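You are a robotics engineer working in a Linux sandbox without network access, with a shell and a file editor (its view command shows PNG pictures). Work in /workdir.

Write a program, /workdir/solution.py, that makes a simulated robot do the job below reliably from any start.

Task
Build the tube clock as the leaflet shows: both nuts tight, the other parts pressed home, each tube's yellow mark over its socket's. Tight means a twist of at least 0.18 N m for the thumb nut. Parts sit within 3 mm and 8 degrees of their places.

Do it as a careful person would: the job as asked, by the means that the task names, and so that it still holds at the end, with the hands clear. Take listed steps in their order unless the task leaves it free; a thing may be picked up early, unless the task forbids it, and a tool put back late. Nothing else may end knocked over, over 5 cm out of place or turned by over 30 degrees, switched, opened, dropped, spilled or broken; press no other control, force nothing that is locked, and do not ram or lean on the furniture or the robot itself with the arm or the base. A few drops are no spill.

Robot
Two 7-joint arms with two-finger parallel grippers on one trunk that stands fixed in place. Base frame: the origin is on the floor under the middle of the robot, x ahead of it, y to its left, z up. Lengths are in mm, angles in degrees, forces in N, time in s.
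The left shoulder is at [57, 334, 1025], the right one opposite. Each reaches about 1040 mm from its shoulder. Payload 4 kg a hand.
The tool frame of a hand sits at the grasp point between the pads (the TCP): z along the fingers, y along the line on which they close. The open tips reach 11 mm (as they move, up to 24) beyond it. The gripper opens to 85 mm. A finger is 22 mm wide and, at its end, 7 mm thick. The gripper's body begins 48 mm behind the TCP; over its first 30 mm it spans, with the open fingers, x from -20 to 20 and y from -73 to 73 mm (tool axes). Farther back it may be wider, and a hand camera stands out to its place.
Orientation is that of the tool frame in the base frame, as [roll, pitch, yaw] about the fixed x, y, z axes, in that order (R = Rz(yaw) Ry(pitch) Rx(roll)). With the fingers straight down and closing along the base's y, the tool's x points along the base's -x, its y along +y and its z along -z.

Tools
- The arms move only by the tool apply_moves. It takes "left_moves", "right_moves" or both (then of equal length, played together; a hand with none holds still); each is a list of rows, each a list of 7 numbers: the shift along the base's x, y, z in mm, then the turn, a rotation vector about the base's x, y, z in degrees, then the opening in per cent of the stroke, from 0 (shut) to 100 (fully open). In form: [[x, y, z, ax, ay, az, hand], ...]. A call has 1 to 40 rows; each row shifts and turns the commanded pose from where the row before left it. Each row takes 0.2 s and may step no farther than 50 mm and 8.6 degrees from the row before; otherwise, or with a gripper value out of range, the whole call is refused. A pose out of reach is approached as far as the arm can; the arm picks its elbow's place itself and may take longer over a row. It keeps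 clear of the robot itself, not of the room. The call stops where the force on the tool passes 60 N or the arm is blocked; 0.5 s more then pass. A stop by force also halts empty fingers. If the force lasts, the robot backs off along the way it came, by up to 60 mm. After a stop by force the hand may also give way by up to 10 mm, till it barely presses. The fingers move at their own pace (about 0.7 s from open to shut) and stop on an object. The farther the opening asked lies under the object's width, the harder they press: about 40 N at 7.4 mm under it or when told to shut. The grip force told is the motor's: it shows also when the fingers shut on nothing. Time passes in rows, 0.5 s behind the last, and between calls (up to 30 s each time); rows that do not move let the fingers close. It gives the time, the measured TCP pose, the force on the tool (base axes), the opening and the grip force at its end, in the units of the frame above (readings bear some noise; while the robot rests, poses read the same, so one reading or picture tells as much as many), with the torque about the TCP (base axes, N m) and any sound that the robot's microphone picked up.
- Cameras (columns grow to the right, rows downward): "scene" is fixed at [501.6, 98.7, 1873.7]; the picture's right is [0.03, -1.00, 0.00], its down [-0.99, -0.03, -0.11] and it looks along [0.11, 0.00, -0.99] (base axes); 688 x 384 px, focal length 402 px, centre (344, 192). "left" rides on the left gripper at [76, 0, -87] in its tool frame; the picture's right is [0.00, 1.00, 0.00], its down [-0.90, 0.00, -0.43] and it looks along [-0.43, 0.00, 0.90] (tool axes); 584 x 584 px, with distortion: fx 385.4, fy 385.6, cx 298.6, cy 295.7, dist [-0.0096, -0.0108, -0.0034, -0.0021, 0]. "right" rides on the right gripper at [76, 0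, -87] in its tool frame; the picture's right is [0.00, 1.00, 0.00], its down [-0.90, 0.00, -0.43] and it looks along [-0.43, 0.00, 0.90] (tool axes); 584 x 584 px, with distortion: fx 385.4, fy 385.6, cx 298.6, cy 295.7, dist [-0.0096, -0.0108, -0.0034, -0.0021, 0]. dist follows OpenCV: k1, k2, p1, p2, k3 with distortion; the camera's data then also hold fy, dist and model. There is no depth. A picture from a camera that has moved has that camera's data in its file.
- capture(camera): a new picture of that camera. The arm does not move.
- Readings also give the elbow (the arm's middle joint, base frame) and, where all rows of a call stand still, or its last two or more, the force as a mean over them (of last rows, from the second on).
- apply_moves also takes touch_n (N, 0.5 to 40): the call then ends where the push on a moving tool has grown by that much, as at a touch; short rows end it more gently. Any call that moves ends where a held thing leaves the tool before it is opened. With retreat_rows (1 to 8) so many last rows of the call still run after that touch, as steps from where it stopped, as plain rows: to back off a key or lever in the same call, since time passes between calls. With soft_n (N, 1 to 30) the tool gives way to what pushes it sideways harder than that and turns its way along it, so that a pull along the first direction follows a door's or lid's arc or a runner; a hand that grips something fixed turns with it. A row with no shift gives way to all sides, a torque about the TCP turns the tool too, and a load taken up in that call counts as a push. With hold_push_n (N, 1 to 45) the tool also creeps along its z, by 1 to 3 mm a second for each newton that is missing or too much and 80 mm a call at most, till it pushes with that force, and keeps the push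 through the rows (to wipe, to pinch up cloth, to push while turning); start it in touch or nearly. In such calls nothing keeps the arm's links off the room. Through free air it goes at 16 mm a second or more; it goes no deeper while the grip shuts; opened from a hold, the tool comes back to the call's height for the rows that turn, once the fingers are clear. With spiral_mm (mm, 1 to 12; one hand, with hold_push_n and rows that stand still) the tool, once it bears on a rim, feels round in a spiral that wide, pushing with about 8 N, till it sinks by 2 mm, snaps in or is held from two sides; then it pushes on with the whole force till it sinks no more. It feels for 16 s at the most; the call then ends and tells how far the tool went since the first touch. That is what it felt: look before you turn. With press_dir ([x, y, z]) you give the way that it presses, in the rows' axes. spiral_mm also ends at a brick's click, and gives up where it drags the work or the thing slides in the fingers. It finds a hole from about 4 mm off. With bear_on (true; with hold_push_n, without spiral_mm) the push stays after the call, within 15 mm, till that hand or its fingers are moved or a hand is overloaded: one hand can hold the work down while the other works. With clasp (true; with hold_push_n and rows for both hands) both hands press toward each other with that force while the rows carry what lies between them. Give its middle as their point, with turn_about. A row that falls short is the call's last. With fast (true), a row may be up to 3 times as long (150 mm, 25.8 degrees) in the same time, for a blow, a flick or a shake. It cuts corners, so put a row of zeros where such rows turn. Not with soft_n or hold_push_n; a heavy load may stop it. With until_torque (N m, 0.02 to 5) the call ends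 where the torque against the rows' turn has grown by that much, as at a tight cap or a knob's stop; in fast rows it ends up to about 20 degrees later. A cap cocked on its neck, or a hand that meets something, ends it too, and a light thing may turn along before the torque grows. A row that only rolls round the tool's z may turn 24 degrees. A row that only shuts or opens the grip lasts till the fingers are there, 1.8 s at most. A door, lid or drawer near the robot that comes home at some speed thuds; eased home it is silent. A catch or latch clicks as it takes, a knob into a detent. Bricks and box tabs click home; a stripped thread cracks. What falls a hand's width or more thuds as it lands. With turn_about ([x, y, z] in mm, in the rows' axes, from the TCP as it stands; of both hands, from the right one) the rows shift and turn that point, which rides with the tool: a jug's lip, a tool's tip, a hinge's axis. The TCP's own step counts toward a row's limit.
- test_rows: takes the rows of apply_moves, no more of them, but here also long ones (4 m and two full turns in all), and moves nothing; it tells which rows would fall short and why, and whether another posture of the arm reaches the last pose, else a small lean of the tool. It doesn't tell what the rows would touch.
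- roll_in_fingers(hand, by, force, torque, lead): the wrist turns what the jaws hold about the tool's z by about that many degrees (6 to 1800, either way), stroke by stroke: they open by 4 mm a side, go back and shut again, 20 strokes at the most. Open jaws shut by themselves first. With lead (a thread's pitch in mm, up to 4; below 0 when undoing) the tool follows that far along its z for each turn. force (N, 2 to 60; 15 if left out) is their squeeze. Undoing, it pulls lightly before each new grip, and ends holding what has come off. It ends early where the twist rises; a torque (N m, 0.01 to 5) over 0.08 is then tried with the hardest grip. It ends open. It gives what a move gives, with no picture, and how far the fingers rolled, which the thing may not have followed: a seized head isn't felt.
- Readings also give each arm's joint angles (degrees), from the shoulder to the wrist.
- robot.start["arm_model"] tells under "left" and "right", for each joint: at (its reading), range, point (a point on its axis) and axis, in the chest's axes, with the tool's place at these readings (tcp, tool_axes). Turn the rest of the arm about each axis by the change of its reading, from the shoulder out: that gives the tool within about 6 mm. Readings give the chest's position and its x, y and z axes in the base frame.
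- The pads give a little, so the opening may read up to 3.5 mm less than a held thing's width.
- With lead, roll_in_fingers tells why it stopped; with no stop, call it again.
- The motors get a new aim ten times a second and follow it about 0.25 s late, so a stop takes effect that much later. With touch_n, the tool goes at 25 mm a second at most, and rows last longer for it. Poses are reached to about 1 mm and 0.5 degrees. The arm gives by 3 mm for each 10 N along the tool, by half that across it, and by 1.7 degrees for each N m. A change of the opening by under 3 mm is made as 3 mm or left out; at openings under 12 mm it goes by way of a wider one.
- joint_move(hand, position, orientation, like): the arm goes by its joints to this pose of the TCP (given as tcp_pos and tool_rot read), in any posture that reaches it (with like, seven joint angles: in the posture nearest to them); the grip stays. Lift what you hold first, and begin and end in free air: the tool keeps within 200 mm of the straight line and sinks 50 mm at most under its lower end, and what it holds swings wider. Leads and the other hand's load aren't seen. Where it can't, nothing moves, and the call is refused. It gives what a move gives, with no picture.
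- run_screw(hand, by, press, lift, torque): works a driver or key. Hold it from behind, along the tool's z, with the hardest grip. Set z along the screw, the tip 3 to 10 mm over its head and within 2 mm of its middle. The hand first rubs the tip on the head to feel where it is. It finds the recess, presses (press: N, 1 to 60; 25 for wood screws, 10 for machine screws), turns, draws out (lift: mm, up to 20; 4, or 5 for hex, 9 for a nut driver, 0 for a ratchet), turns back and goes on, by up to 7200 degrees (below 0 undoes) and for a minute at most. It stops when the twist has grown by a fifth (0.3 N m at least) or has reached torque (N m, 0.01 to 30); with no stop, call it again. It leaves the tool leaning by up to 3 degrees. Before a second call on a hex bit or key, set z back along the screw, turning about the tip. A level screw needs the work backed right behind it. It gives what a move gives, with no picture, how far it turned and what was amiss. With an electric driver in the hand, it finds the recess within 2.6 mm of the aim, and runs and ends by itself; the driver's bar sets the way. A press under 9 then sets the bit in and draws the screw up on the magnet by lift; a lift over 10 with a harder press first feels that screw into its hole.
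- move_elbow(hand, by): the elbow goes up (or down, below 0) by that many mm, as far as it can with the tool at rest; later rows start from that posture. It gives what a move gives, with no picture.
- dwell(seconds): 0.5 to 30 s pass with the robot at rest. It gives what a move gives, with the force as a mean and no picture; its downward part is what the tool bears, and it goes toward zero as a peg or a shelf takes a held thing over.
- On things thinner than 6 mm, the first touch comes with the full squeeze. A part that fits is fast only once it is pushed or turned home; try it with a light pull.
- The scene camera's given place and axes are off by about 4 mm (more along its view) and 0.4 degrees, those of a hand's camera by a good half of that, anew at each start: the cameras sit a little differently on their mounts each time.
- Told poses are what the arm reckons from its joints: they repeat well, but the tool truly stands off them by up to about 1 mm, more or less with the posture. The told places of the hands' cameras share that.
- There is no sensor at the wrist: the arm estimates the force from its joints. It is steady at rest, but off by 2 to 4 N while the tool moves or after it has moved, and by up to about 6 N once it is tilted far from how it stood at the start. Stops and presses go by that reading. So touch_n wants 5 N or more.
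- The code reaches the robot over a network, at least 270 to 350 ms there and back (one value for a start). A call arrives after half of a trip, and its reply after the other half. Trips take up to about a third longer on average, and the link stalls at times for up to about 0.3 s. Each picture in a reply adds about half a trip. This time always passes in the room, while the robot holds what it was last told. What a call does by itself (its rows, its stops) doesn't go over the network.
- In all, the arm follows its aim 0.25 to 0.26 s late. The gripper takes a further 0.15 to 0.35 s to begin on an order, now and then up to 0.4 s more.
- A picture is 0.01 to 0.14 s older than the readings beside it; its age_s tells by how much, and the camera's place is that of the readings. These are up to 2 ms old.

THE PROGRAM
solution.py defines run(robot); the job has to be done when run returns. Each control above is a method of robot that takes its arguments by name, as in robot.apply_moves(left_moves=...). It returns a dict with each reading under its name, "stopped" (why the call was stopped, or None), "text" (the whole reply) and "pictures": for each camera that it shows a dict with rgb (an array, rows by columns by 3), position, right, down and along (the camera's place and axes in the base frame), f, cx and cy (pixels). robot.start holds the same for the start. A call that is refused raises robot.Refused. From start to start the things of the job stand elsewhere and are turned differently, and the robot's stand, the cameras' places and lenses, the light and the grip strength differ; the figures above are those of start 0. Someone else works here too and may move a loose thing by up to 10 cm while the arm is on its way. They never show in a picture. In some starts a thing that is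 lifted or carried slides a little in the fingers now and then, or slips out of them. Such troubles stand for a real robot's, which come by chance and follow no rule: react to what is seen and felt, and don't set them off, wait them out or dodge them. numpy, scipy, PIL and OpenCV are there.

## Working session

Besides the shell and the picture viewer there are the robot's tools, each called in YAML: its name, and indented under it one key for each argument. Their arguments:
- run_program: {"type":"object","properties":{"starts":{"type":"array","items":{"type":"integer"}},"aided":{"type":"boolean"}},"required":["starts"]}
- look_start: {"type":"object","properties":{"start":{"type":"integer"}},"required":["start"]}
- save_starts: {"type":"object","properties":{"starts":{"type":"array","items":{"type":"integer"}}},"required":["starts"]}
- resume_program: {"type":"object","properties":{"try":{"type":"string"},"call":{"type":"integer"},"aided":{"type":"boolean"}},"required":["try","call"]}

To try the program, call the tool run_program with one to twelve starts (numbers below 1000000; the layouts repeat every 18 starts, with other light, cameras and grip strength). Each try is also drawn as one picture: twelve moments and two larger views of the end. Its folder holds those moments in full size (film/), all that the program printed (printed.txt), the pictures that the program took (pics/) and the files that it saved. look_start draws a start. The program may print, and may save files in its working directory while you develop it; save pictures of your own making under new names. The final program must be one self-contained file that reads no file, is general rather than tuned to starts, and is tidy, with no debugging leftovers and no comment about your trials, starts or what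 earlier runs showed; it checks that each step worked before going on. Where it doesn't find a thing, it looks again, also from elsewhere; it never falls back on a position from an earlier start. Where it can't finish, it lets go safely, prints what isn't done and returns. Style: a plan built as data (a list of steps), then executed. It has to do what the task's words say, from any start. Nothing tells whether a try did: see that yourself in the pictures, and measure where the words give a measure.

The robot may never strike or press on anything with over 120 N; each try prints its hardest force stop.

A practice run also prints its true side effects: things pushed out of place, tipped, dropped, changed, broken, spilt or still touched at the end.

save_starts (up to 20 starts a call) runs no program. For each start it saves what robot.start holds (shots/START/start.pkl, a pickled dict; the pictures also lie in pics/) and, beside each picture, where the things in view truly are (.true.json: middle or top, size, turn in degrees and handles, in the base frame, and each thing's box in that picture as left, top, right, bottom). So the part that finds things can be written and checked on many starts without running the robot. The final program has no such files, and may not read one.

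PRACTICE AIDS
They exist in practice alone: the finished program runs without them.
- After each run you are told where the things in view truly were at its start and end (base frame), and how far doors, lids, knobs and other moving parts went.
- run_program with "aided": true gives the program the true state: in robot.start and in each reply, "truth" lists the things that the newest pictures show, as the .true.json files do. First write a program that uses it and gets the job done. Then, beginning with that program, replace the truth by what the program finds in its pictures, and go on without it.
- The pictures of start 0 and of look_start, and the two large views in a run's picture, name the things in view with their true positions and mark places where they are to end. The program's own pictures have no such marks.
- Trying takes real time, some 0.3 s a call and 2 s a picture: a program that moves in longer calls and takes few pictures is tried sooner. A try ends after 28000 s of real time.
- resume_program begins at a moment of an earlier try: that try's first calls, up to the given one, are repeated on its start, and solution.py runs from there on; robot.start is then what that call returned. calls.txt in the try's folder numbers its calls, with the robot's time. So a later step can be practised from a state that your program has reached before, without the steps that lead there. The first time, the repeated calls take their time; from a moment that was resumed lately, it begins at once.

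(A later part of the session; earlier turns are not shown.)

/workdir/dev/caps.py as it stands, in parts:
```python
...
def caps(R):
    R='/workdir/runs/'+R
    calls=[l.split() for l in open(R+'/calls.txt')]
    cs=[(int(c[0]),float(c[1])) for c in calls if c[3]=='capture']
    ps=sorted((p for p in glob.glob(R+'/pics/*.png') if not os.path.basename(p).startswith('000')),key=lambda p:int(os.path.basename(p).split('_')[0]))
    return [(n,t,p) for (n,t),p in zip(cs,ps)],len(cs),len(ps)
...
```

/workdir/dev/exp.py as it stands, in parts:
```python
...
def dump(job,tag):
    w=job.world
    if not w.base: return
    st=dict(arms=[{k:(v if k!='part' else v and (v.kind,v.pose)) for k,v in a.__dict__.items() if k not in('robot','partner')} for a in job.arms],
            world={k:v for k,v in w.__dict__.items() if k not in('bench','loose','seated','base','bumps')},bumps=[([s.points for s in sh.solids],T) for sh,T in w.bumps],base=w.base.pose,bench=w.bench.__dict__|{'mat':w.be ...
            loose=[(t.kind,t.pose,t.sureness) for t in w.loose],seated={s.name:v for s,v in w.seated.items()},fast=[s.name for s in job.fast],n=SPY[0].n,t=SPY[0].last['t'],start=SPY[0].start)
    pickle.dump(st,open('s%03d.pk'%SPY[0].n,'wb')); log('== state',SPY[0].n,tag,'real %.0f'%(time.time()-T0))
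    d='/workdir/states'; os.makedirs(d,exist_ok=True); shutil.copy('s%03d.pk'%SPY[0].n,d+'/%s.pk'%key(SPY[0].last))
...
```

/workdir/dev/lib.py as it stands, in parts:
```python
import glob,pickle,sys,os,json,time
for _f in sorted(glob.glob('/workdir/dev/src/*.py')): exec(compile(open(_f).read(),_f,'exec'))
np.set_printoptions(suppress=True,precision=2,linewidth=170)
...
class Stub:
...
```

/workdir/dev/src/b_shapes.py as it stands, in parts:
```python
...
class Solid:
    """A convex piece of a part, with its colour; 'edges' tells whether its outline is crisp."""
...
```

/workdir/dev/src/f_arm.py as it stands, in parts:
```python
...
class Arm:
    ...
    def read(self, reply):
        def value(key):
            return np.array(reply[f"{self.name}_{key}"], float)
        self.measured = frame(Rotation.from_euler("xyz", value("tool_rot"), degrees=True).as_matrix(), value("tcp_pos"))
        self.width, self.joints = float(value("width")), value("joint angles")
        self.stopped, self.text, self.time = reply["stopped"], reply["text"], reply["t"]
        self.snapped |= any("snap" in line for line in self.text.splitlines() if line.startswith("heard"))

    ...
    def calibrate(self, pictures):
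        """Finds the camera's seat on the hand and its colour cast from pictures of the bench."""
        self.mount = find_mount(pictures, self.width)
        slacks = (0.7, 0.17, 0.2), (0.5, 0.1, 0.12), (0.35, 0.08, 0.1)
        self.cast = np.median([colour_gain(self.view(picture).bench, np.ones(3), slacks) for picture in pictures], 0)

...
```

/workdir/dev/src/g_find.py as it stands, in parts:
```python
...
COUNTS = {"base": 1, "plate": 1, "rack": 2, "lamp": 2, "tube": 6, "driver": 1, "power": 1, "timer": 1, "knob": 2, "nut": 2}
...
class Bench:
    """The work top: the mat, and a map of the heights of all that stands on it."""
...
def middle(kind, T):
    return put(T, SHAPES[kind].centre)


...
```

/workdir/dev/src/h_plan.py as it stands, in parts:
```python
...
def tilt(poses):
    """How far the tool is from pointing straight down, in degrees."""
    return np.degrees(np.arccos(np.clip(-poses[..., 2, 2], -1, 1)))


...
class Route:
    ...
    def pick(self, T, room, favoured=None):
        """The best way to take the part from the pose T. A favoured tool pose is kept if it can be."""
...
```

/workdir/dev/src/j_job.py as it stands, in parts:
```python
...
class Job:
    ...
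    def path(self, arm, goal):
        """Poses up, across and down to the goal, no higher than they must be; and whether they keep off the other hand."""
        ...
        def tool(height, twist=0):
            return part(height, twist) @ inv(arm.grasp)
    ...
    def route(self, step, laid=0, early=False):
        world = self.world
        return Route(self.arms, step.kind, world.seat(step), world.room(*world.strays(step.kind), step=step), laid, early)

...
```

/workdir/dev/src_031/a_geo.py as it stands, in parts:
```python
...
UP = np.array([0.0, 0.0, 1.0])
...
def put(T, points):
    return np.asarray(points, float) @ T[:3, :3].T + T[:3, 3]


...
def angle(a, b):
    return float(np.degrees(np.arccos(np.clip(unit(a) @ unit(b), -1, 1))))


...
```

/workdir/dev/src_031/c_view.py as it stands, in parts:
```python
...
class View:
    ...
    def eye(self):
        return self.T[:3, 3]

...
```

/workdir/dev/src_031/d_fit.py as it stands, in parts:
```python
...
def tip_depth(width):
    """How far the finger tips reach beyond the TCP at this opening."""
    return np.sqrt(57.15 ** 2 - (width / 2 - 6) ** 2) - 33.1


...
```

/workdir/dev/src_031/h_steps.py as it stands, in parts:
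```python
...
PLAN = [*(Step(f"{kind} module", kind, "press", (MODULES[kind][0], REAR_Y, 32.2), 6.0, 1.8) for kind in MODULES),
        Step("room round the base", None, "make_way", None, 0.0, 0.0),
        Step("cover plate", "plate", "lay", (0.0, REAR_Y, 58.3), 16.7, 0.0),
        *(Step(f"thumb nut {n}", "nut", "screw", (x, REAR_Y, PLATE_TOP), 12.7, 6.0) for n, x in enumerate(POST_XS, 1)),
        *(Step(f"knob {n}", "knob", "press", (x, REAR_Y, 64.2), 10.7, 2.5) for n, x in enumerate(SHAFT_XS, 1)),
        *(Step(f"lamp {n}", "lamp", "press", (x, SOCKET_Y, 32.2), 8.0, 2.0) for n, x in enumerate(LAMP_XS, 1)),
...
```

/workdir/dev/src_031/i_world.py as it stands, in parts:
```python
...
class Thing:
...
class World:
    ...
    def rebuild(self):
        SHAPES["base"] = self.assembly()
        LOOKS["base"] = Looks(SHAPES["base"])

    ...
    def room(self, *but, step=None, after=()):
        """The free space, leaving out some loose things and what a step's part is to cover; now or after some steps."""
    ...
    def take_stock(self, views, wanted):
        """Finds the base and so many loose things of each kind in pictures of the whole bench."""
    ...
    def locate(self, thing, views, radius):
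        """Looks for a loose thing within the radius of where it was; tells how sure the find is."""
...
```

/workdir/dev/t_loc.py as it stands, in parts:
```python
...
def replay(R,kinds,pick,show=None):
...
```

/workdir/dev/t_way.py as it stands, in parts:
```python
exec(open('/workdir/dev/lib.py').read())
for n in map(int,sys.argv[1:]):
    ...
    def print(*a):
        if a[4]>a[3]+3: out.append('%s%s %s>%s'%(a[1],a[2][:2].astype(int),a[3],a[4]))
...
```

View /workdir/pics/a.png

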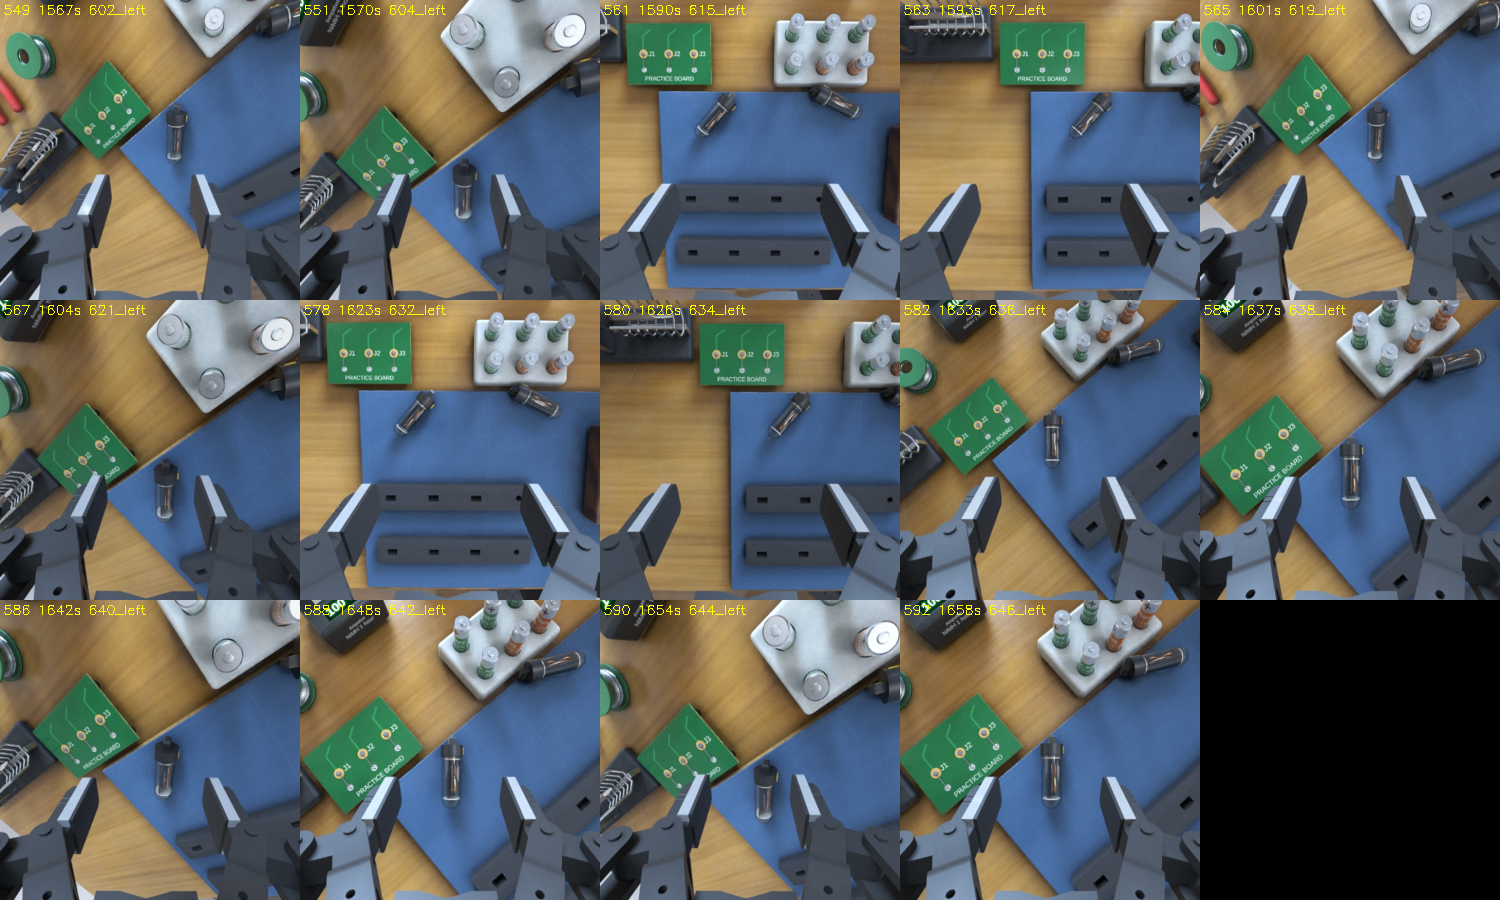

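```bash
cd /workdir; cat > dev/replay.py <<'EOF'
exec(open('/workdir/dev/lib.py').read())
sys.path.insert(0,'/workdir/dev'); from caps import caps
def picture(p):
    d=json.load(open(p[:-3]+'json')); d['rgb']=cv2.imread(p)[:,:,::-1].copy(); return d
class Rep:
    def __init__(s,R,seated=0):
        s.R=R; L,_,_=caps(R); s.P={n:p for n,t,p in L}; f='/tmp/rep_%s.pk'%R
        start=pickle.load(open('/workdir/runs/031_start62/start.pkl','rb')); job=s.job=Job(Stub(start)); s.arms={a.name:a for a in job.arms}; w=s.w=job.world
        if not os.path.exists(f):
            views=[]
            for a in job.arms[::-1]:
                ps=[picture(p) for n,t,p in L[:16] if a.name in p]; a.width=85.1; a.calibrate(ps); views+=[a.view(p) for p in ps]
            w.take_stock(views,COUNTS)
            pickle.dump(([(a.mount,a.cast) for a in job.arms],w.bench.__dict__|{'mat':w.bench.mat.points},w.base.pose,(w.clutter,w.posts),[(t.kind,t.pose,t.sureness) for t in w.loose]),open(f,'wb'))
        cal,d,base,cl,loose=pickle.load(open(f,'rb'))
        for a,(m,c) in zip(job.arms,cal): a.mount,a.cast=m,c
        w.bench=Bench.__new__(Bench); w.bench.__dict__.update(d); w.bench.mat=Solid(d['mat'],'mat')
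        w.base,(w.clutter,w.posts),w.loose=Thing('base',base),cl,[Thing(*t) for t in loose]
        for step in PLAN[:seated]:
            if step.kind: w.seated[step]=np.eye(4); job.fast.add(step)
        w.rebuild()
    def keep(s,*near):
        s.w.loose=[t for t in s.w.loose if t.kind=='rack' or any(np.linalg.norm(middle(t.kind,t.pose)[:2]-p)<25 for p in near)]
    def thing(s,p): return min(s.w.loose,key=lambda t:np.linalg.norm(middle(t.kind,t.pose)[:2]-p))
    def view(s,n,width=85.1):
        p=s.P[n]; a=s.arms['left' if 'left' in p else 'right']; a.width=width; return a.view(picture(p))
def tell(route,pick):
    if not pick.arm: return 'inf'
    h=route.holds; return '%.1f %s tilt %.0f w %.1f gape %.0f flaw %.1f tool %s in part %s'%(pick.cost,pick.arm.name,tilt(pick.tool),h.widths[pick.hold],pick.gape,h.flaws[pick.hold],pick.tool[:3,3].round(1),put(h.tools[pick.hold],(0,0,tip_depth(h.widths[pick.hold]))).round(1))
def where(t): return '%s %s tilt %.0f axis %.0f mark %s s %.2f'%(t.kind,middle(t.kind,t.pose).round(1),angle(t.pose[:3,2],UP),np.degrees(np.arctan2(t.pose[1,2],t.pose[0,2])),(-t.pose[:3,1]).round(2),t.sureness)
EOF
cat > /tmp/r74.py <<'EOF'
exec(open('/workdir/dev/replay.py').read())
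r=Rep('032_start74',15); r.keep((732,440),(747,296)); t=r.thing((732,440)); w=r.w; route=r.job.route(PLAN[15]); print(where(t)); pick=route.pick(t.pose,w.room(t)); print(tell(route,pick))
for group,rad in (([549,551],8),([561,563],135),([565,567],8),([578,580],135),([582,584,586,588,590,592],8)):
    vs=[]
    for n in group:
        vs.append(r.view(n,85 if rad>8 else 60))
        if rad>8 and len(vs)<2: continue
        t.pose,t.sureness=w.locate(t,vs[-3:],rad); pick=route.pick(t.pose,w.room(t),pick.tool if rad==8 else None); print(n,where(t),'\n     ',tell(route,pick))
EOF
python3 /tmp/r74.py
```

```text
tube [731.8 440.  771.2] tilt 92 axis 137 mark [-0.66 -0.72 -0.23] s 1.18
9.8 left tilt 15 w 6.0 gape 16 flaw 3.4 tool [756.9 409.4 792.8] in part [-3.  0. -5.]
549 tube [732.1 440.3 772. ] tilt 90 axis 137 mark [-0.67 -0.71 -0.22] s 1.09 
      9.8 left tilt 15 w 6.0 gape 16 flaw 3.4 tool [757.7 409.2 792.4] in part [-3.  0. -5.]
551 tube [732.5 440.  771.8] tilt 90 axis 137 mark [-0.66 -0.71 -0.23] s 1.06 
      9.8 left tilt 15 w 6.0 gape 16 flaw 3.4 tool [758.2 409.  792.2] in part [-3.  0. -5.]
563 tube [731.5 439.6 772.2] tilt 90 axis 139 mark [-0.63 -0.72 -0.29] s 1.14 
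      9.8 left tilt 15 w 6.0 gape 16 flaw 3.4 tool [758.1 409.3 792.5] in part [-3.  0. -5.]
565 tube [731.3 440.1 772. ] tilt 90 axis 139 mark [-0.64 -0.72 -0.27] s 1.14 
      9.8 left tilt 15 w 6.0 gape 16 flaw 3.4 tool [757.9 409.8 792.4] in part [-3.  0. -5.]
567 tube [731.8 440.  772.1] tilt 90 axis 139 mark [-0.05 -0.07 -1.  ] s 1.01 
      10.9 left tilt 30 w 18.0 gape 16 flaw 1.0 tool [719.6 450.9 789.9] in part [-0.  -3.  39.3]
580 tube [732.5 440.8 772.2] tilt 90 axis 139 mark [-0.58 -0.68 -0.45] s 1.12 
      10.5 left tilt 30 w 18.0 gape 16 flaw 1.0 tool [720.3 451.5 790.1] in part [-2.6 -1.5 39.3]
582 tube [732.4 440.7 772. ] tilt 90 axis 139 mark [-0.54 -0.62 -0.56] s 1.10 
      10.5 left tilt 30 w 18.0 gape 16 flaw 1.0 tool [720.3 451.5 789.9] in part [-2.6 -1.5 39.3]
584 tube [732.6 441.2 772.7] tilt 99 axis 139 mark [ 0.27  0.07 -0.96] s 1.06 
      8.5 left tilt 16 w 20.2 gape 6 flaw 0.2 tool [746.7 421.9 796.1] in part [-0.  -3.4 14.4]
586 tube [732.7 441.  771.9] tilt 90 axis 139 mark [-0.58 -0.67 -0.46] s 0.98 
      10.9 left tilt 30 w 18.0 gape 16 flaw 1.0 tool [720.6 451.8 789.7] in part [-2.6 -1.5 39.3]
588 tube [732.7 441.  771.8] tilt 90 axis 139 mark [-0.65 -0.75 -0.13] s 1.05 
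      10.2 left tilt 15 w 6.0 gape 16 flaw 3.4 tool [759.6 411.1 792.3] in part [-3.  0. -5.]
590 tube [732.6 441.  772. ] tilt 90 axis 139 mark [-0.65 -0.76 -0.05] s 1.05 
      10.9 left tilt 30 w 18.0 gape 16 flaw 1.0 tool [720.5 451.8 789.7] in part [-3.   0.  39.3]
592 tube [732.4 441.  772. ] tilt 90 axis 139 mark [-0.66 -0.76 -0.  ] s 1.10 
      10.5 left tilt 30 w 18.0 gape 16 flaw 1.0 tool [720.3 451.9 789.7] in part [-3.   0.  39.3]
```

```bash
cd /workdir && ls dev dev/src && wc -l dev/src/* && cat /tmp/ed.py
```

```text
dev:
__pycache__
all.sh
ba.py
brief.sh
build.py
caps.py
doc.txt
exp.py
final_032.py
hall.py
lib.py
m.py
replay.py
show.py
src
src_026
src_029
src_030
src_031
src_old1
src_old2
stub.py
t_base1.py
t_base2.py
t_base3.py
t_base4.py
t_feat.py
t_hard.py
t_loc.py
t_nutrank.py
t_post.py
t_slide.py
t_slide2.py
t_spin.py
t_spin2.py
t_spin3.py
t_vant.py
t_way.py
tail.py
test_find.py
test_route.py
test_stock.py
troubles.sh
view_fail.py
x.py

dev/src:
0_head.py
a_geo.py
b_shapes.py
c_view.py
d_fit.py
d_look.py
e_kit.py
f_arm.py
g_find.py
h_plan.py
h_steps.py
i_world.py
j_job.py
    13 dev/src/0_head.py
    76 dev/src/a_geo.py
    94 dev/src/b_shapes.py
    87 dev/src/c_view.py
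   103 dev/src/d_fit.py
   150 dev/src/d_look.py
    89 dev/src/e_kit.py
   198 dev/src/f_arm.py
   312 dev/src/g_find.py
   397 dev/src/h_plan.py
    13 dev/src/h_steps.py
   135 dev/src/i_world.py
   579 dev/src/j_job.py
  2246 total
import re
def sub(f,a,b,n=1):
    p='/workdir/dev/src/'+f; s=open(p).read()
    assert s.count(a)==n,(f,s.count(a),a[:70]); open(p,'w').write(s.replace(a,b))
```

```bash
cd /workdir && cat dev/src/j_job*
```

```text
# ---------------------------------------------------------------- doing the job

HOVER, PINCH_PRESS, BASE_PLAY, DOWN = 45.0, 2.8, 40.0, [0, 0, -1]
NUT_TORQUE, HEMMED_IN, ATTEMPTS = 0.27, 16.0, 12
SURVEY = {"right": (-60, -220, -380, -530), "left": (70, 230, 390, 550)}


class Job:
    def __init__(self, robot):
        self.world, self.arms, self.fast = World(), [Arm(robot, "left"), Arm(robot, "right")], set()
        for arm, partner in zip(self.arms, self.arms[::-1]):
            arm.partner = partner

    # ------------------------------------------------------------ getting about

    def outline(self, arm):
        """Points on the hand and on what it holds."""
        points = [*hand_points(round(max(arm.opening, arm.width)))]
        if arm.part:
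            low, high = arm.part.shape.corners.min(0), arm.part.shape.corners.max(0)
            points.append(put(arm.grasp, skin((low + high) / 2, (high - low) / 2, 15)))
        return np.vstack(points)

    def path(self, arm, goal):
        """Poses up, across and down to the goal, no higher than they must be; and whether they keep off the other hand."""
        def apart(poses):
            return hands_apart(arm.partner.pose, arm.partner.width, np.array(poses), max(arm.opening, arm.width)).min()
        step, points, least = 28 if arm.part else ROW_MM, self.outline(arm), min(apart([arm.pose, goal]), 30) - 4
        room, poses = self.world.room() if self.world.base else None, None
        for level in np.arange(min(arm.pose[2, 3], goal[2, 3]), 1100, 15).tolist() + [1100]:
            start = arm.within_reach(raised(arm.pose, level))
            across = [arm.within_reach(T) for T in (start, *arm.wound(start, raised(goal, level), step))]
            if level == 1100 or room is None or room.headroom(np.array(across), points, 22).min() > 12:
                up = between(arm.pose, start, 20) if not small(gap(arm.pose, start), 1, 1) else []
                down = between(across[-1], goal, 20) if not small(gap(across[-1], goal), 0.1, 0.1) else []
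                poses = up + across[0 if up else 1:] + (across[-1:] + down if down else [])
                if apart(poses) > least:
                    return poses, True
        return poses, False

    def travel(self, arm, goal):
        """Takes the hand to the goal; by way of its berth if its posture doesn't let it go straight."""
        for again in (False, True):
            arrived = arm.follow(self.path(arm, goal)[0])
            self.check_hold(arm)
            if arrived:
                return
            if again or arm.stopped:
                arm.balked.append(goal)
            if arm.stopped:
                raise Trouble(f"the {arm.name} arm was stopped on its way: {arm.stopped}")
            arm.go(arm.within_reach(raised(arm.pose, SWING_LEVEL)))
            arm.swing(arm.berth)
            if goal is arm.berth:
                return self.check_hold(arm)
        raise Trouble(f"the {arm.name} arm can't get there")

    def park(self, arm):
        if not arm.parked():
            self.travel(arm, arm.berth)
        if np.abs(arm.posture(arm.berth)[0] - arm.joints).max() > 130:
            arm.swing(arm.berth)

    def clear_over(self, arm, T):
        """The pose, raised until the hand is well clear of all things, and within reach."""
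        lack = 8 - self.world.room().headroom(T[None], self.outline(arm), 8)[0]
        return arm.within_reach(shift(z=max(lack, 0)) @ T)

    def gripping(self, arm, width):
        return width - 4.5 < arm.width < width + 3

    def lose(self, kind, T, why):
        """Notes that a part has got away near this pose, to be looked for."""
        self.world.loose.append(Thing(kind, shift(z=MAT_Z - T[2, 3]) @ T, 0.0))
        raise Trouble(why)

    def check_hold(self, arm):
        if arm.part and not self.gripping(arm, arm.held):
            kind, arm.part = arm.part.kind, None
            arm.stay(4)
            self.lose(kind, arm.measured @ arm.grasp, f"the {kind} isn't in the {arm.name} hand as it should be")

    # ------------------------------------------------------------ looking

    def survey(self):
        """Looks over the whole bench with both hands."""
        views, tool = [], downward(0, 10)
        for arm in self.arms[::-1]:
            self.park(arm.partner)
            self.park(arm)
            arm.opening, pictures = 0 if arm.part else STROKE, []
            for x, y in [(580, y) for y in SURVEY[arm.name][::-1]] + [(770, y) for y in SURVEY[arm.name]]:
                self.travel(arm, shift(*(x, y, 1060) - (tool @ MOUNT)[:3, 3]) @ tool)
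                pictures.append(arm.picture())
            if arm.mount is MOUNT:
                arm.calibrate(pictures)
            views += [arm.view(picture) for picture in pictures]
        taken = collections.Counter(part.kind for part in (*self.world.seated, *(arm.part for arm in self.arms)) if part)
        self.world.take_stock(views, {kind: count - taken[kind] for kind, count in COUNTS.items()})

    def seek(self, thing, radius=135):
        """Looks from above for a thing; tells whether it was found within the radius of its last place."""
        place, views = middle(thing.kind, thing.pose), []
        arm = min(self.arms, key=lambda arm: (arm.part is not None, -arm.side * place[1]))
        self.park(arm.partner)
        arm.opening = STROKE
        for aside in (-45, 45):
            tool = downward(0, 20)
            eye = (max(place[0] - 20, 500), place[1] + aside, 1010 + 50 * (thing.kind == "base"))
            self.travel(arm, self.clear_over(arm, shift(*eye - (tool @ MOUNT)[:3, 3]) @ tool))
            views.append(arm.look())
        thing.pose, thing.sureness = self.world.locate(thing, views, radius)
        return thing.sureness > SEEN

    def see_grasp(self, arm, *views):
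        """Measures how the part lies between the fingers, from the hand's own picture and maybe one by the other hand."""
        for view in views[1:]:
            view.screens.append((hand_hull(arm.width), views[0].tool))
        T, sureness, arm.part.hints = held_pose(arm.part.kind, views[0].tool @ arm.grasp, views[0].tool, views, arm.part.hints)
        arm.grasp = inv(views[0].tool) @ T
        return sureness

    def see_base(self, arm, view):
        """Measures where the base stands."""
        base, offsets = self.world.base, lattice(*[np.arange(-6, 6.1, 0.75)] * 2, [0])
        screens = [(arm.part.shape, view.tool @ arm.grasp)] if arm.part else []
        T = shift(*base.pose[:2, 3], MAT_Z) @ turn("z", heading(base.pose))
        T[:3, 3] += offsets[(edge_sweep(base.shape, T, view, offsets) - 0.01 * (offsets ** 2).sum(1)).argmax()]
        T, met = fit_edges(base.shape, T, [view], firmness([3, 3, 0.1, 0.02, 0.02, 1]), (6, 4, 3, 2, 2), 1.0, screens)
        if met < 0.35:
            base.sureness = 0.0
            raise Trouble("the base isn't where it was")
        base.pose = T
        return met

    def post_watch(self, arm, step, T, tools):
        """Brings the other hand to where it sees the step's part at T; tells whether there is such a place."""
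        watcher, world = arm.partner, self.world
        watcher.opening = STROKE
        base = world.assembly(step), world.base.pose
        for place in vantages(watcher, step.kind, T, tools, arm.held, base, world.room())[:6]:
            poses, clear = self.path(watcher, place)
            if clear:
                watcher.follow(poses)
                return small(gap(watcher.measured, place), 30, 10)
        return False

    def views_of_seat(self, arm, step, T, watched):
        """The hand's picture of the step's part at T, and the watching hand's, which is set right by the base's edges."""
        base, views = self.world.base, [arm.look()]
        self.see_base(arm, views[0])
        hand = hand_hull(arm.width), arm.pose
        if watched and not arm.partner.parked():
            view = arm.partner.look()
            seen, met = fit_edges(base.shape, base.pose, [view], firmness([1.5] * 3 + [0.25] * 3), (7, 5, 3, 2, 2), 1.0,
                                  [hand, (SHAPES[step.kind], T)][:1 + bool(arm.part)])
            view.T = base.pose @ inv(seen) @ view.T
            for shape, pose in (hand, (self.world.assembly(step), base.pose)):
                view.screen(shape, pose, middle(step.kind, T))
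            views += [view] if met > 0.3 else []
        return views

    # ------------------------------------------------------------ picking up

    def fetch(self, route, things=()):
        """Picks up one of these things, or else any loose part of the route's kind; gives the arm that holds it."""
        world = self.world
        things = things or world.strays(route.kind) or [thing for thing in world.loose if thing.kind == route.kind]
        ways = [(route.pick(thing.pose, world.room(thing)), thing) for thing in things]
        if not ways:
            raise Trouble(f"no {route.kind} is to be seen")
        pick, thing = min(ways, key=lambda way: min(way[0].cost, 99) + 20 * max(0.8 - way[1].sureness, 0))
        views, thing.sureness = [], 0.0
        for looks in range(7):
            if not pick.arm:
                pick, views = self.free(thing, route, looks > 2), []
            arm, width, last = pick.arm, route.holds.widths[pick.hold], pick
            self.park(arm.partner)
            arm.opening = min(width + 45, STROKE)
            aside = shift(*-40 * pick.tool[:3, 0] * (1, 1, 0) + 50 * UP) if not views else np.eye(4)
            self.travel(arm, self.clear_over(arm, aside @ shift(z=HOVER) @ pick.tool))
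            views.append(arm.look())
            thing.pose, thing.sureness = world.locate(thing, views[-3:], 8)
            if thing.sureness < SEEN:
                world.doubt(thing)
                raise Trouble(f"the {route.kind} isn't where it was")
            pick = route.pick(thing.pose, world.room(thing), last.tool)
            if len(views) > 1 and pick.arm is arm and small(gap(last.tool, pick.tool), 15, 20):
                return self.take(pick, thing, route.holds)
        raise Trouble(f"the {route.kind} can't be made out")

    def free(self, thing, route, doubtful):
        """Pushes a part into the open if a close look shows it hemmed in, or if that is in doubt; gives the way to pick it."""
        for pushes in range(3):
            if not self.seek(thing):
                thing.sureness = 0.0
                raise Trouble(f"the {thing.kind} isn't where it was")
            room = self.world.room(thing)
            pick = route.pick(thing.pose, room)
            if pick.arm and (pushes or not doubtful):
                return pick
            arm, start, end = shove(route, thing.pose, room, self.world.bench)
            self.park(arm.partner)
            arm.opening = 0
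            self.travel(arm, self.clear_over(arm, shift(z=25) @ start))
            self.reach_down(arm, start, thing)
            arm.go(end, 5, touch_n=10)
            thing.pose = shift(*(arm.pose - start)[:2, 3]) @ thing.pose
            arm.go(shift(*4 * unit(start[:3, 3] - end[:3, 3])) @ arm.pose, 4)
            arm.go(self.clear_over(arm, shift(z=HOVER) @ arm.pose), 10)
        raise Trouble(f"the {thing.kind} can't be freed")

    def reach_down(self, arm, tool, thing):
        """Lowers the fingers gently to the pose. If they meet something, it is noted for the next try."""
        if arm.go(tool, 5, touch_n=8):
            return
        if small(gap(arm.measured, tool), 3, 3):
            arm.go(shift(z=1.2) @ arm.pose, 2)
        elif not arm.go(tool, 3, touch_n=8) and not small(gap(arm.measured, tool), 3, 3):
            tips = Shape([box(8, about(side * (arm.width / 2 + 3.5), 2.5), (-1, 1), "black") for side in (-1, 1)])
            self.world.bumps.append((tips, arm.measured @ shift(z=tip_depth(arm.width))))
            arm.go(shift(z=30) @ arm.pose, 15)
            thing.sureness = 0.0
            raise Trouble(f"something is in the way of the fingers at the {thing.kind}")

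    def take(self, pick, thing, holds):
        arm, world, stray = pick.arm, self.world, thing in self.world.strays(thing.kind)
        arm.opening = min(holds.widths[pick.hold] + pick.gape, STROKE)
        arm.go(self.clear_over(arm, shift(z=25) @ pick.tool), 15)
        self.reach_down(arm, pick.tool, thing)
        if holds.flaws[pick.hold] >= SHAKY:
            arm.go(shift(z=-PINCH_PRESS) @ pick.tool, 1)
        if thing.kind == "nut" and world.on_stud(thing):
            self.unscrew(arm)
        arm.grip(0)
        world.loose.remove(thing)
        if thing.kind == "plate":
            supports = world.bench.footprint([(thing.shape, thing.pose)], 0)
            world.clutter[supports] = np.maximum(world.clutter[supports], thing.pose[2, 3])
        arm.part, arm.held, arm.flaw = thing, holds.widths[pick.hold], holds.flaws[pick.hold]
        deeper = min(gap(arm.measured, pick.tool)[:3] @ pick.tool[:3, 2], 3)
        arm.grasp, start = shift(z=deeper) @ inv(pick.tool) @ thing.pose, arm.pose
        if not self.gripping(arm, arm.held):
            self.let_go(arm, pick.gape)
            world.doubt(thing)
            self.lose(thing.kind, thing.pose, f"the fingers missed the {thing.kind}")
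        lifted = arm.go(arm.within_reach(shift(z=30) @ start), 8, **{"touch_n": 7} if stray else {})
        if not lifted and self.gripping(arm, arm.held):
            arm.go(start, 3)
            self.let_go(arm, pick.gape)
            world.loose.append(thing)
            raise Trouble(f"the {thing.kind} doesn't come away")
        self.check_hold(arm)
        self.see_grasp(arm, arm.look())
        return arm

    def let_go(self, arm, gape):
        """Opens the fingers a little and lifts them off the part."""
        arm.part = None
        arm.grip(max(arm.held + gape, arm.width + 4))
        arm.go(self.clear_over(arm, shift(z=25) @ arm.pose), 8)

    # ------------------------------------------------------------ changing the hold

    def hand_over(self, giver, route, hold):
        """Passes the part to the other hand, unless it turns out to lie otherwise than thought; gives the arm that has it."""
        taker, part, planned = giver.partner, giver.part, giver.grasp
        tool, width = route.holds.tools[hold], route.holds.widths[hold]
        place = meeting(giver, part.kind, (inv(planned), tool), (giver.held, width), self.world.room())
        self.park(taker)
        self.travel(giver, place @ inv(planned))
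        taker.opening = width + 40
        self.travel(taker, place @ tool @ shift(z=-110))
        taker.go(place @ tool @ shift(z=-50), 20)
        views = giver.look(), taker.look()
        self.check_hold(giver)
        self.see_grasp(giver, *views)
        goal = giver.pose @ giver.grasp @ tool
        fits = np.isfinite(route.passing(inv(giver.grasp), giver.held, [hold], 0.0)[0] + taker.strain(goal))
        if not (fits and small(gap(place @ tool, goal), 25, 30) and in_free_air(self.world.room(), goal, width, 15)):
            taker.go(taker.pose @ shift(z=-60), 20)
< truncated lines 282-300 >
...     giver.go(giver.pose @ shift(z=-30), 15)
        self.park(giver)
        return taker

    def free_spot(self, arm, way, route):
        """Where on the mat the held part can be laid in this attitude, and be taken again by the arm that needs it."""
        world, part = self.world, arm.part
        room, grid = world.room(), world.bench.grid[::12, ::12].reshape(-1, 2)
        free = ndimage.distance_transform_edt(np.abs(room.maps["all"] - MAT_Z) < 2, CELL)[::12, ::12].ravel()
        way = shift(*-middle(part.kind, way)[:2]) @ way
        far = np.linalg.norm(grid - (arm.pose[:2, 3] + (580, arm.side * 150)) / 2, axis=1) / 200 + np.maximum(60 - free, 0) / 8
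        if route:
            above = np.array([shift(*place, MAT_Z + 20) @ downward() for place in grid])
            strains = {other: np.minimum(other.strain(above, 2), 6) for other in self.arms}
            far += strains[arm] + np.min([strains[other] + min(route.upright[other], 20) for other in self.arms], 0)
        spots = best(np.where(free > min(part.shape.radius, 40) + 10, far, np.inf), 30)
        poses = np.array([shift(*grid[k], MAT_Z) @ turn("z", yaw) @ way for k in spots for yaw in ALL_ROUND]).reshape(-1, 4, 4)
        tools = shift(z=2) @ poses @ inv(arm.grasp)
        cost = np.repeat(far[spots], len(ALL_ROUND)) + np.abs(arm.posture(tools)[0][:, 6] - arm.joints[6]) / 900
        cost += reach_cost(arm, room, tools, np.full(len(poses), arm.held), GAPE, 60)
        some = best(cost, 8)
        if not len(some):
            raise Trouble(f"there is no place to lay the {part.kind} down")
        return poses[min(some, key=lambda k: cost[k] + (min(route.pick(poses[k], room).cost, 99) if route else 0))]

    def lay_down(self, arm, way, route=None):
        """Lays the held part on the mat in this attitude, or the plate back on its supports; gives the thing."""
        part = arm.part
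        spot = part.pose if part.kind == "plate" else self.free_spot(arm, way, route)
        self.park(arm.partner)
        self.travel(arm, shift(z=15) @ spot @ inv(arm.grasp))
        self.see_grasp(arm, arm.look())
        arm.go(shift(z=6) @ spot @ inv(arm.grasp), 6, touch_n=8)
        arm.go(shift(z=-4) @ spot @ inv(arm.grasp), 1.5, touch_n=5)
        self.check_hold(arm)
        part.pose = spot
        self.world.loose.append(part)
        self.let_go(arm, RELEASE + 3)
        return part

    # ------------------------------------------------------------ seating

    def height(self, arm, step):
        """How far the held part is above its seat."""
        return (inv(self.world.seat(step)) @ arm.measured @ arm.grasp)[2, 3]

    def enter(self, arm, step, spin):
        """Brings the part by sight into the mouth of its seat; tells whether the other hand is watching."""
        def part(height, twist=0):
            return self.world.seat(step) @ shift(z=step.entry + height) @ spin @ turn("z", twist)

        def tool(height, twist=0):
            return part(height, twist) @ inv(arm.grasp)
        planned, stops = tool(0), [10, 4]
        self.park(arm.partner)
        self.travel(arm, self.clear_over(arm, tool(20)))
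        watched = self.post_watch(arm, step, part(6), [tool(6), tool(-step.entry), arm.pose])
        for twist in (0, 6, -6) if step.kind == "tube" else (0, 0, 0):
            for stop in stops + [4, 4]:
                views = self.views_of_seat(arm, step, arm.pose @ arm.grasp, watched)
                self.check_hold(arm)
                self.see_grasp(arm, *views)
                if not small(gap(planned, tool(0)), 14, 12):
                    raise Trouble(f"the {step.kind} has shifted in the fingers")
                if small(gap(arm.pose, tool(4, twist)), 2, 1.5):
                    break
                arm.go(tool(stop, twist), 6, touch_n=10)
                self.check_hold(arm)
            over, arm.snapped, stops = tool(2, twist), False, [4]
            arm.follow(between(arm.pose, over, 1.5) + between(over, tool(-step.entry - 4, twist), 1), touch_n=7)
            print("touch", gap(self.world.seat(step) @ spin, arm.measured @ arm.grasp).round(1))
            if self.height(arm, step) > step.catch + 2 and not arm.snapped:
                arm.stay(2, hold_push_n=10, press_dir=DOWN, spiral_mm=2)
                print("spiral", gap(self.world.seat(step) @ spin, arm.measured @ arm.grasp).round(1))
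            self.check_hold(arm)
            if self.height(arm, step) < step.catch + min((step.entry - step.catch) / 2, 3.5) or arm.snapped:
                return watched
            arm.go(shift(z=step.entry + 14 - self.height(arm, step)) @ arm.pose, 3)
        raise Trouble(f"the {step.kind} doesn't go in")

    def press(self, arm, step):
        """Pushes the held part until it snaps home; tells whether it did."""
        if not arm.snapped:
            arm.stay(4, hold_push_n=32, press_dir=DOWN)
            print("pushed", self.height(arm, step).round(1))
        return arm.snapped

    def press_on_top(self, arm, step):
        """Pushes a part home on its top with the shut fingers; tells whether it snapped or was down already."""
        world, arm.opening, arm.snapped = self.world, 0, False
        corners = SHAPES[step.kind].corners
        top = put(world.seat(step), (0, 0, corners[:, 2].max() + tip_depth(0)))
        tools = np.array([shift(*top) @ downward(yaw, lean) for yaw in ALL_ROUND for lean in (0, 7, -7, 14, -14)])
        cost = reach_cost(arm, world.room(step=step), tools, np.zeros(len(tools)), 0, 20)
        tool = tools[(cost + np.linalg.norm(tools[:, :3, :3] - arm.pose[:3, :3], axis=(1, 2))).argmin()]
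        self.travel(arm, shift(z=step.entry + 6) @ tool)
        felt = not arm.go(shift(z=-4) @ tool, 1, touch_n=7)
        if felt:
            arm.stay(4, hold_push_n=38, press_dir=DOWN)
        down = felt and arm.measured[2, 3] < tool[2, 3] + 0.5
        arm.go(shift(z=25) @ arm.pose, 8)
        arm.grip(40)
        return arm.snapped or down

    def lay(self, arm, step):
        """Beds the plate on its posts, and draws the base nearer by it if a nut would be out of reach."""
        arm.stay(3, hold_push_n=8, press_dir=DOWN)
        if self.height(arm, step) > 2:
            arm.go(shift(z=step.entry + 10) @ arm.pose, 3)
            raise Trouble("the plate doesn't lie on its posts")
        base = self.world.base
        limit, arm.pose = base.pose[0, 3] - BASE_PLAY, shift(z=-2) @ arm.pose
        for wanted in (12, 17, 17):
            nuts = np.array([self.world.seat(step) @ shift(z=35) @ downward() for step in PLAN if step.fit == "screw"])
            spare = np.max([arm.posture(nuts)[1] for arm in self.arms], 0).min()
            if spare > wanted or base.pose[0, 3] < limit + 4:
                break
            self.park(arm.partner)
            start = arm.measured
            arm.go(shift(-min(24 - spare, base.pose[0, 3] - limit), 0, start[2, 3] - arm.pose[2, 3]) @ arm.pose, 2)
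            base.pose[:2, 3] += (arm.measured - start)[:2, 3]
        arm.go(arm.measured, 2)
        return True

    def roll(self, arm, **how):
        """Turns a nut on its stud for a while, with open fingers set well down round it; gives the degrees turned."""
        if arm.width > NUT_WIDTH + 4:
            level = MAT_Z + PLATE_TOP + 5 + tip_depth(NUT_WIDTH)
            arm.opening = arm.width
            arm.go(shift(z=level - arm.pose[2, 3]) @ arm.pose, 2, touch_n=10)
        turned = arm.command("roll_in_fingers", force=20, **how)["fingers rolled"]
        print("rolled", turned, (arm.pose[2, 3] - tip_depth(NUT_WIDTH) - MAT_Z - PLATE_TOP).round(1))
        return turned

    def unscrew(self, arm):
        """Turns a nut off its stud."""
        self.park(arm.partner)
        arm.command("roll_in_fingers", by=-90, force=45)
        for _ in range(5):
            self.roll(arm, by=-1800, lead=-1.0)
            if arm.stopped:
                return

    def screw(self, arm, step):
        """Runs the nut down its stud, then tightens it; tells whether it got tight, and not before it was down."""
        self.park(arm.partner)
        turned = 0
        for _ in range(7):
            turned += self.roll(arm, by=1800, lead=1.0, torque=NUT_TORQUE)
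            if arm.stopped:
                slipped = re.search(r"at about ([\d.]+) N m", arm.stopped)
                if "torque asked for" in arm.stopped or slipped and float(slipped[1]) > 0.8 * NUT_TORQUE:
                    return turned > 1200
                if not slipped:
                    break
        return False

    def sits(self, arm, step, watched):
        """Whether the pictures show the step's part in its place, and a tube with its mark to the front."""
        world, spin = self.world, self.world.seated[step]
        views = self.views_of_seat(arm, step, world.seat(step) @ spin, watched)
        T, screens = world.seat(step) @ spin, [(world.assembly(step), world.base.pose)]
        seen, _ = fit_edges(SHAPES[step.kind], T, views, firmness([1, 1, 1.5, 1, 1, 1]), (5, 4, 3, 2, 2), 0.7, screens)
        sureness = likeness(step.kind, seen, views, 0.3, screens)
        print("confirm", gap(T, seen).round(1), round(sureness, 2), *([gap(T, spun(seen, views)[0])[5].round(), spun(seen, views)[1].round()] if step.kind == "tube" else []), step in self.fast)
        if step.kind == "tube":
            marked, area, _ = spun(seen, views)
            if area < 6 or not small(gap(T, marked), 3, 30):
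                return False
        return sureness > (0.1 if step in self.fast else 0.5 if step.kind == "nut" else 0.25) and small(gap(T, seen), 3, 8)

    def confirm(self, arm, step, watched=None):
        """Checks that the step's part sits: from where the hands are, then from other sides. If not, it counts as loose."""
        if watched is not None and self.sits(arm, step, watched):
            return
        for arm in (arm, arm.partner):
            self.park(arm.partner)
            if self.post_watch(arm.partner, step, self.world.seat(step), [arm.partner.pose]) and self.sits(arm, step, False):
                return
        self.unseat(step, f"the {step.kind} isn't in its place")

    def unseat(self, step, why):
        T = self.world.seat(step) @ self.world.seated.pop(step)
        self.fast.discard(step)
        self.world.rebuild()
        self.world.loose.append(Thing(step.kind, T, 0.0))
        raise Trouble(why)

    def route(self, step, laid=0, early=False):
        world = self.world
        return Route(self.arms, step.kind, world.seat(step), world.room(*world.strays(step.kind), step=step), laid, early)

    def bring(self, step, early=()):
        """Gets a part of the step's kind into a hold from which it can be seated; gives the arm and the part's turn.
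        One of the things to be taken early is only laid down in the open."""
        laid, route = 0, self.route(step, early=bool(early))
        for _ in range(8):
            arm = next((arm for arm in self.arms if arm.part), None) or self.fetch(route, early)
            move, detail = route.next_move(arm, inv(arm.grasp), arm.held, arm.flaw)
            if move == "seat":
                return arm, detail
            if move == "pass":
                self.hand_over(arm, route, detail)
            else:
                laid += 1
                route = self.route(step, laid)
                self.seek(self.lay_down(arm, detail, route))
                if early:
                    return None
        raise Trouble(f"no hold was found in which to seat the {step.kind}")

    def make_way(self, step):
        """Lays those parts out in the open that the growing clock would hem in."""
        world, last = self.world, {later.kind: later for later in PLAN[PLAN.index(step) + 2:]}
        for arm in (arm for arm in self.arms if arm.part):
            self.bring(last[arm.part.kind], [arm.part])
        for thing in [thing for thing in world.loose if thing.kind in last and world.near_base(thing, 110)]:
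            route, before = self.route(last[thing.kind]), PLAN[:PLAN.index(last[thing.kind])]
            now, then = (route.pick(thing.pose, world.room(thing, after=steps)).cost for steps in ((), before))
            print("way", thing.kind, middle(thing.kind, thing.pose).round(), round(now, 1), round(then, 1))
            if then > now + HEMMED_IN:
                self.bring(last[thing.kind], [thing])

    def install(self, step):
        """Seats a part of the step's kind, makes it fast and checks it."""
        world = self.world
        arm, watched = min(self.arms, key=lambda arm: -arm.side * world.seat(step)[1, 3]), None
        if step not in world.seated:
            arm, spin = self.bring(step)
            watched = self.enter(arm, step, spin)
            if getattr(self, step.fit)(arm, step):
                self.fast.add(step)
            world.seated[step] = spin
            world.rebuild()
            self.let_go(arm, RELEASE)
        self.confirm(arm, step, watched)
        if step not in self.fast:
            self.park(arm.partner)
            if step.fit != "press" or not self.press_on_top(arm, step):
                self.unseat(step, f"the {step.kind} isn't fast")
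            self.fast.add(step)
            self.confirm(arm, step)
        self.park(arm.partner)

    def recover(self, step):
        """Takes the empty hands out of the way and finds again what has got away."""
        for arm in (arm for arm in self.arms if not arm.part):
            arm.go(self.clear_over(arm, shift(z=10) @ arm.pose), 10)
            arm.opening = STROKE
        for arm in sorted(self.arms, key=lambda arm: -tilt(arm.pose)):
            if not arm.part:
                self.park(arm)
        world = self.world
        lost = [thing for thing in (world.base, *world.loose) if not thing.sureness]
        at_hand = [thing.kind for thing in (*world.loose, *(arm.part for arm in self.arms)) if thing]
        if step.kind and step not in world.seated and step.kind not in at_hand or not all(self.seek(thing) for thing in lost):
            self.survey()

    def carry_out(self, step):
        """Does a step of the plan, trying again after each trouble."""
        troubled = False
        for _ in range(ATTEMPTS):
            try:
                if not self.world.base:
                    self.survey()
                elif troubled:
                    self.recover(step)
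                return self.install(step) if step.kind else self.make_way(step)
            except SETBACKS as trouble:
                print(f"{self.arms[0].time:.0f} s, {step.name}: {trouble}")
                troubled = True
        raise Trouble(f"the step '{step.name}' failed {ATTEMPTS} times")

    def finish(self):
        """Lays down what a hand still holds and takes both hands clear."""
        for arm in 2 * sorted(self.arms, key=lambda arm: arm.part is not None):
            with contextlib.suppress(*SETBACKS):
                if arm.part:
                    self.lay_down(arm, anyhow(arm))
                self.park(arm)
```

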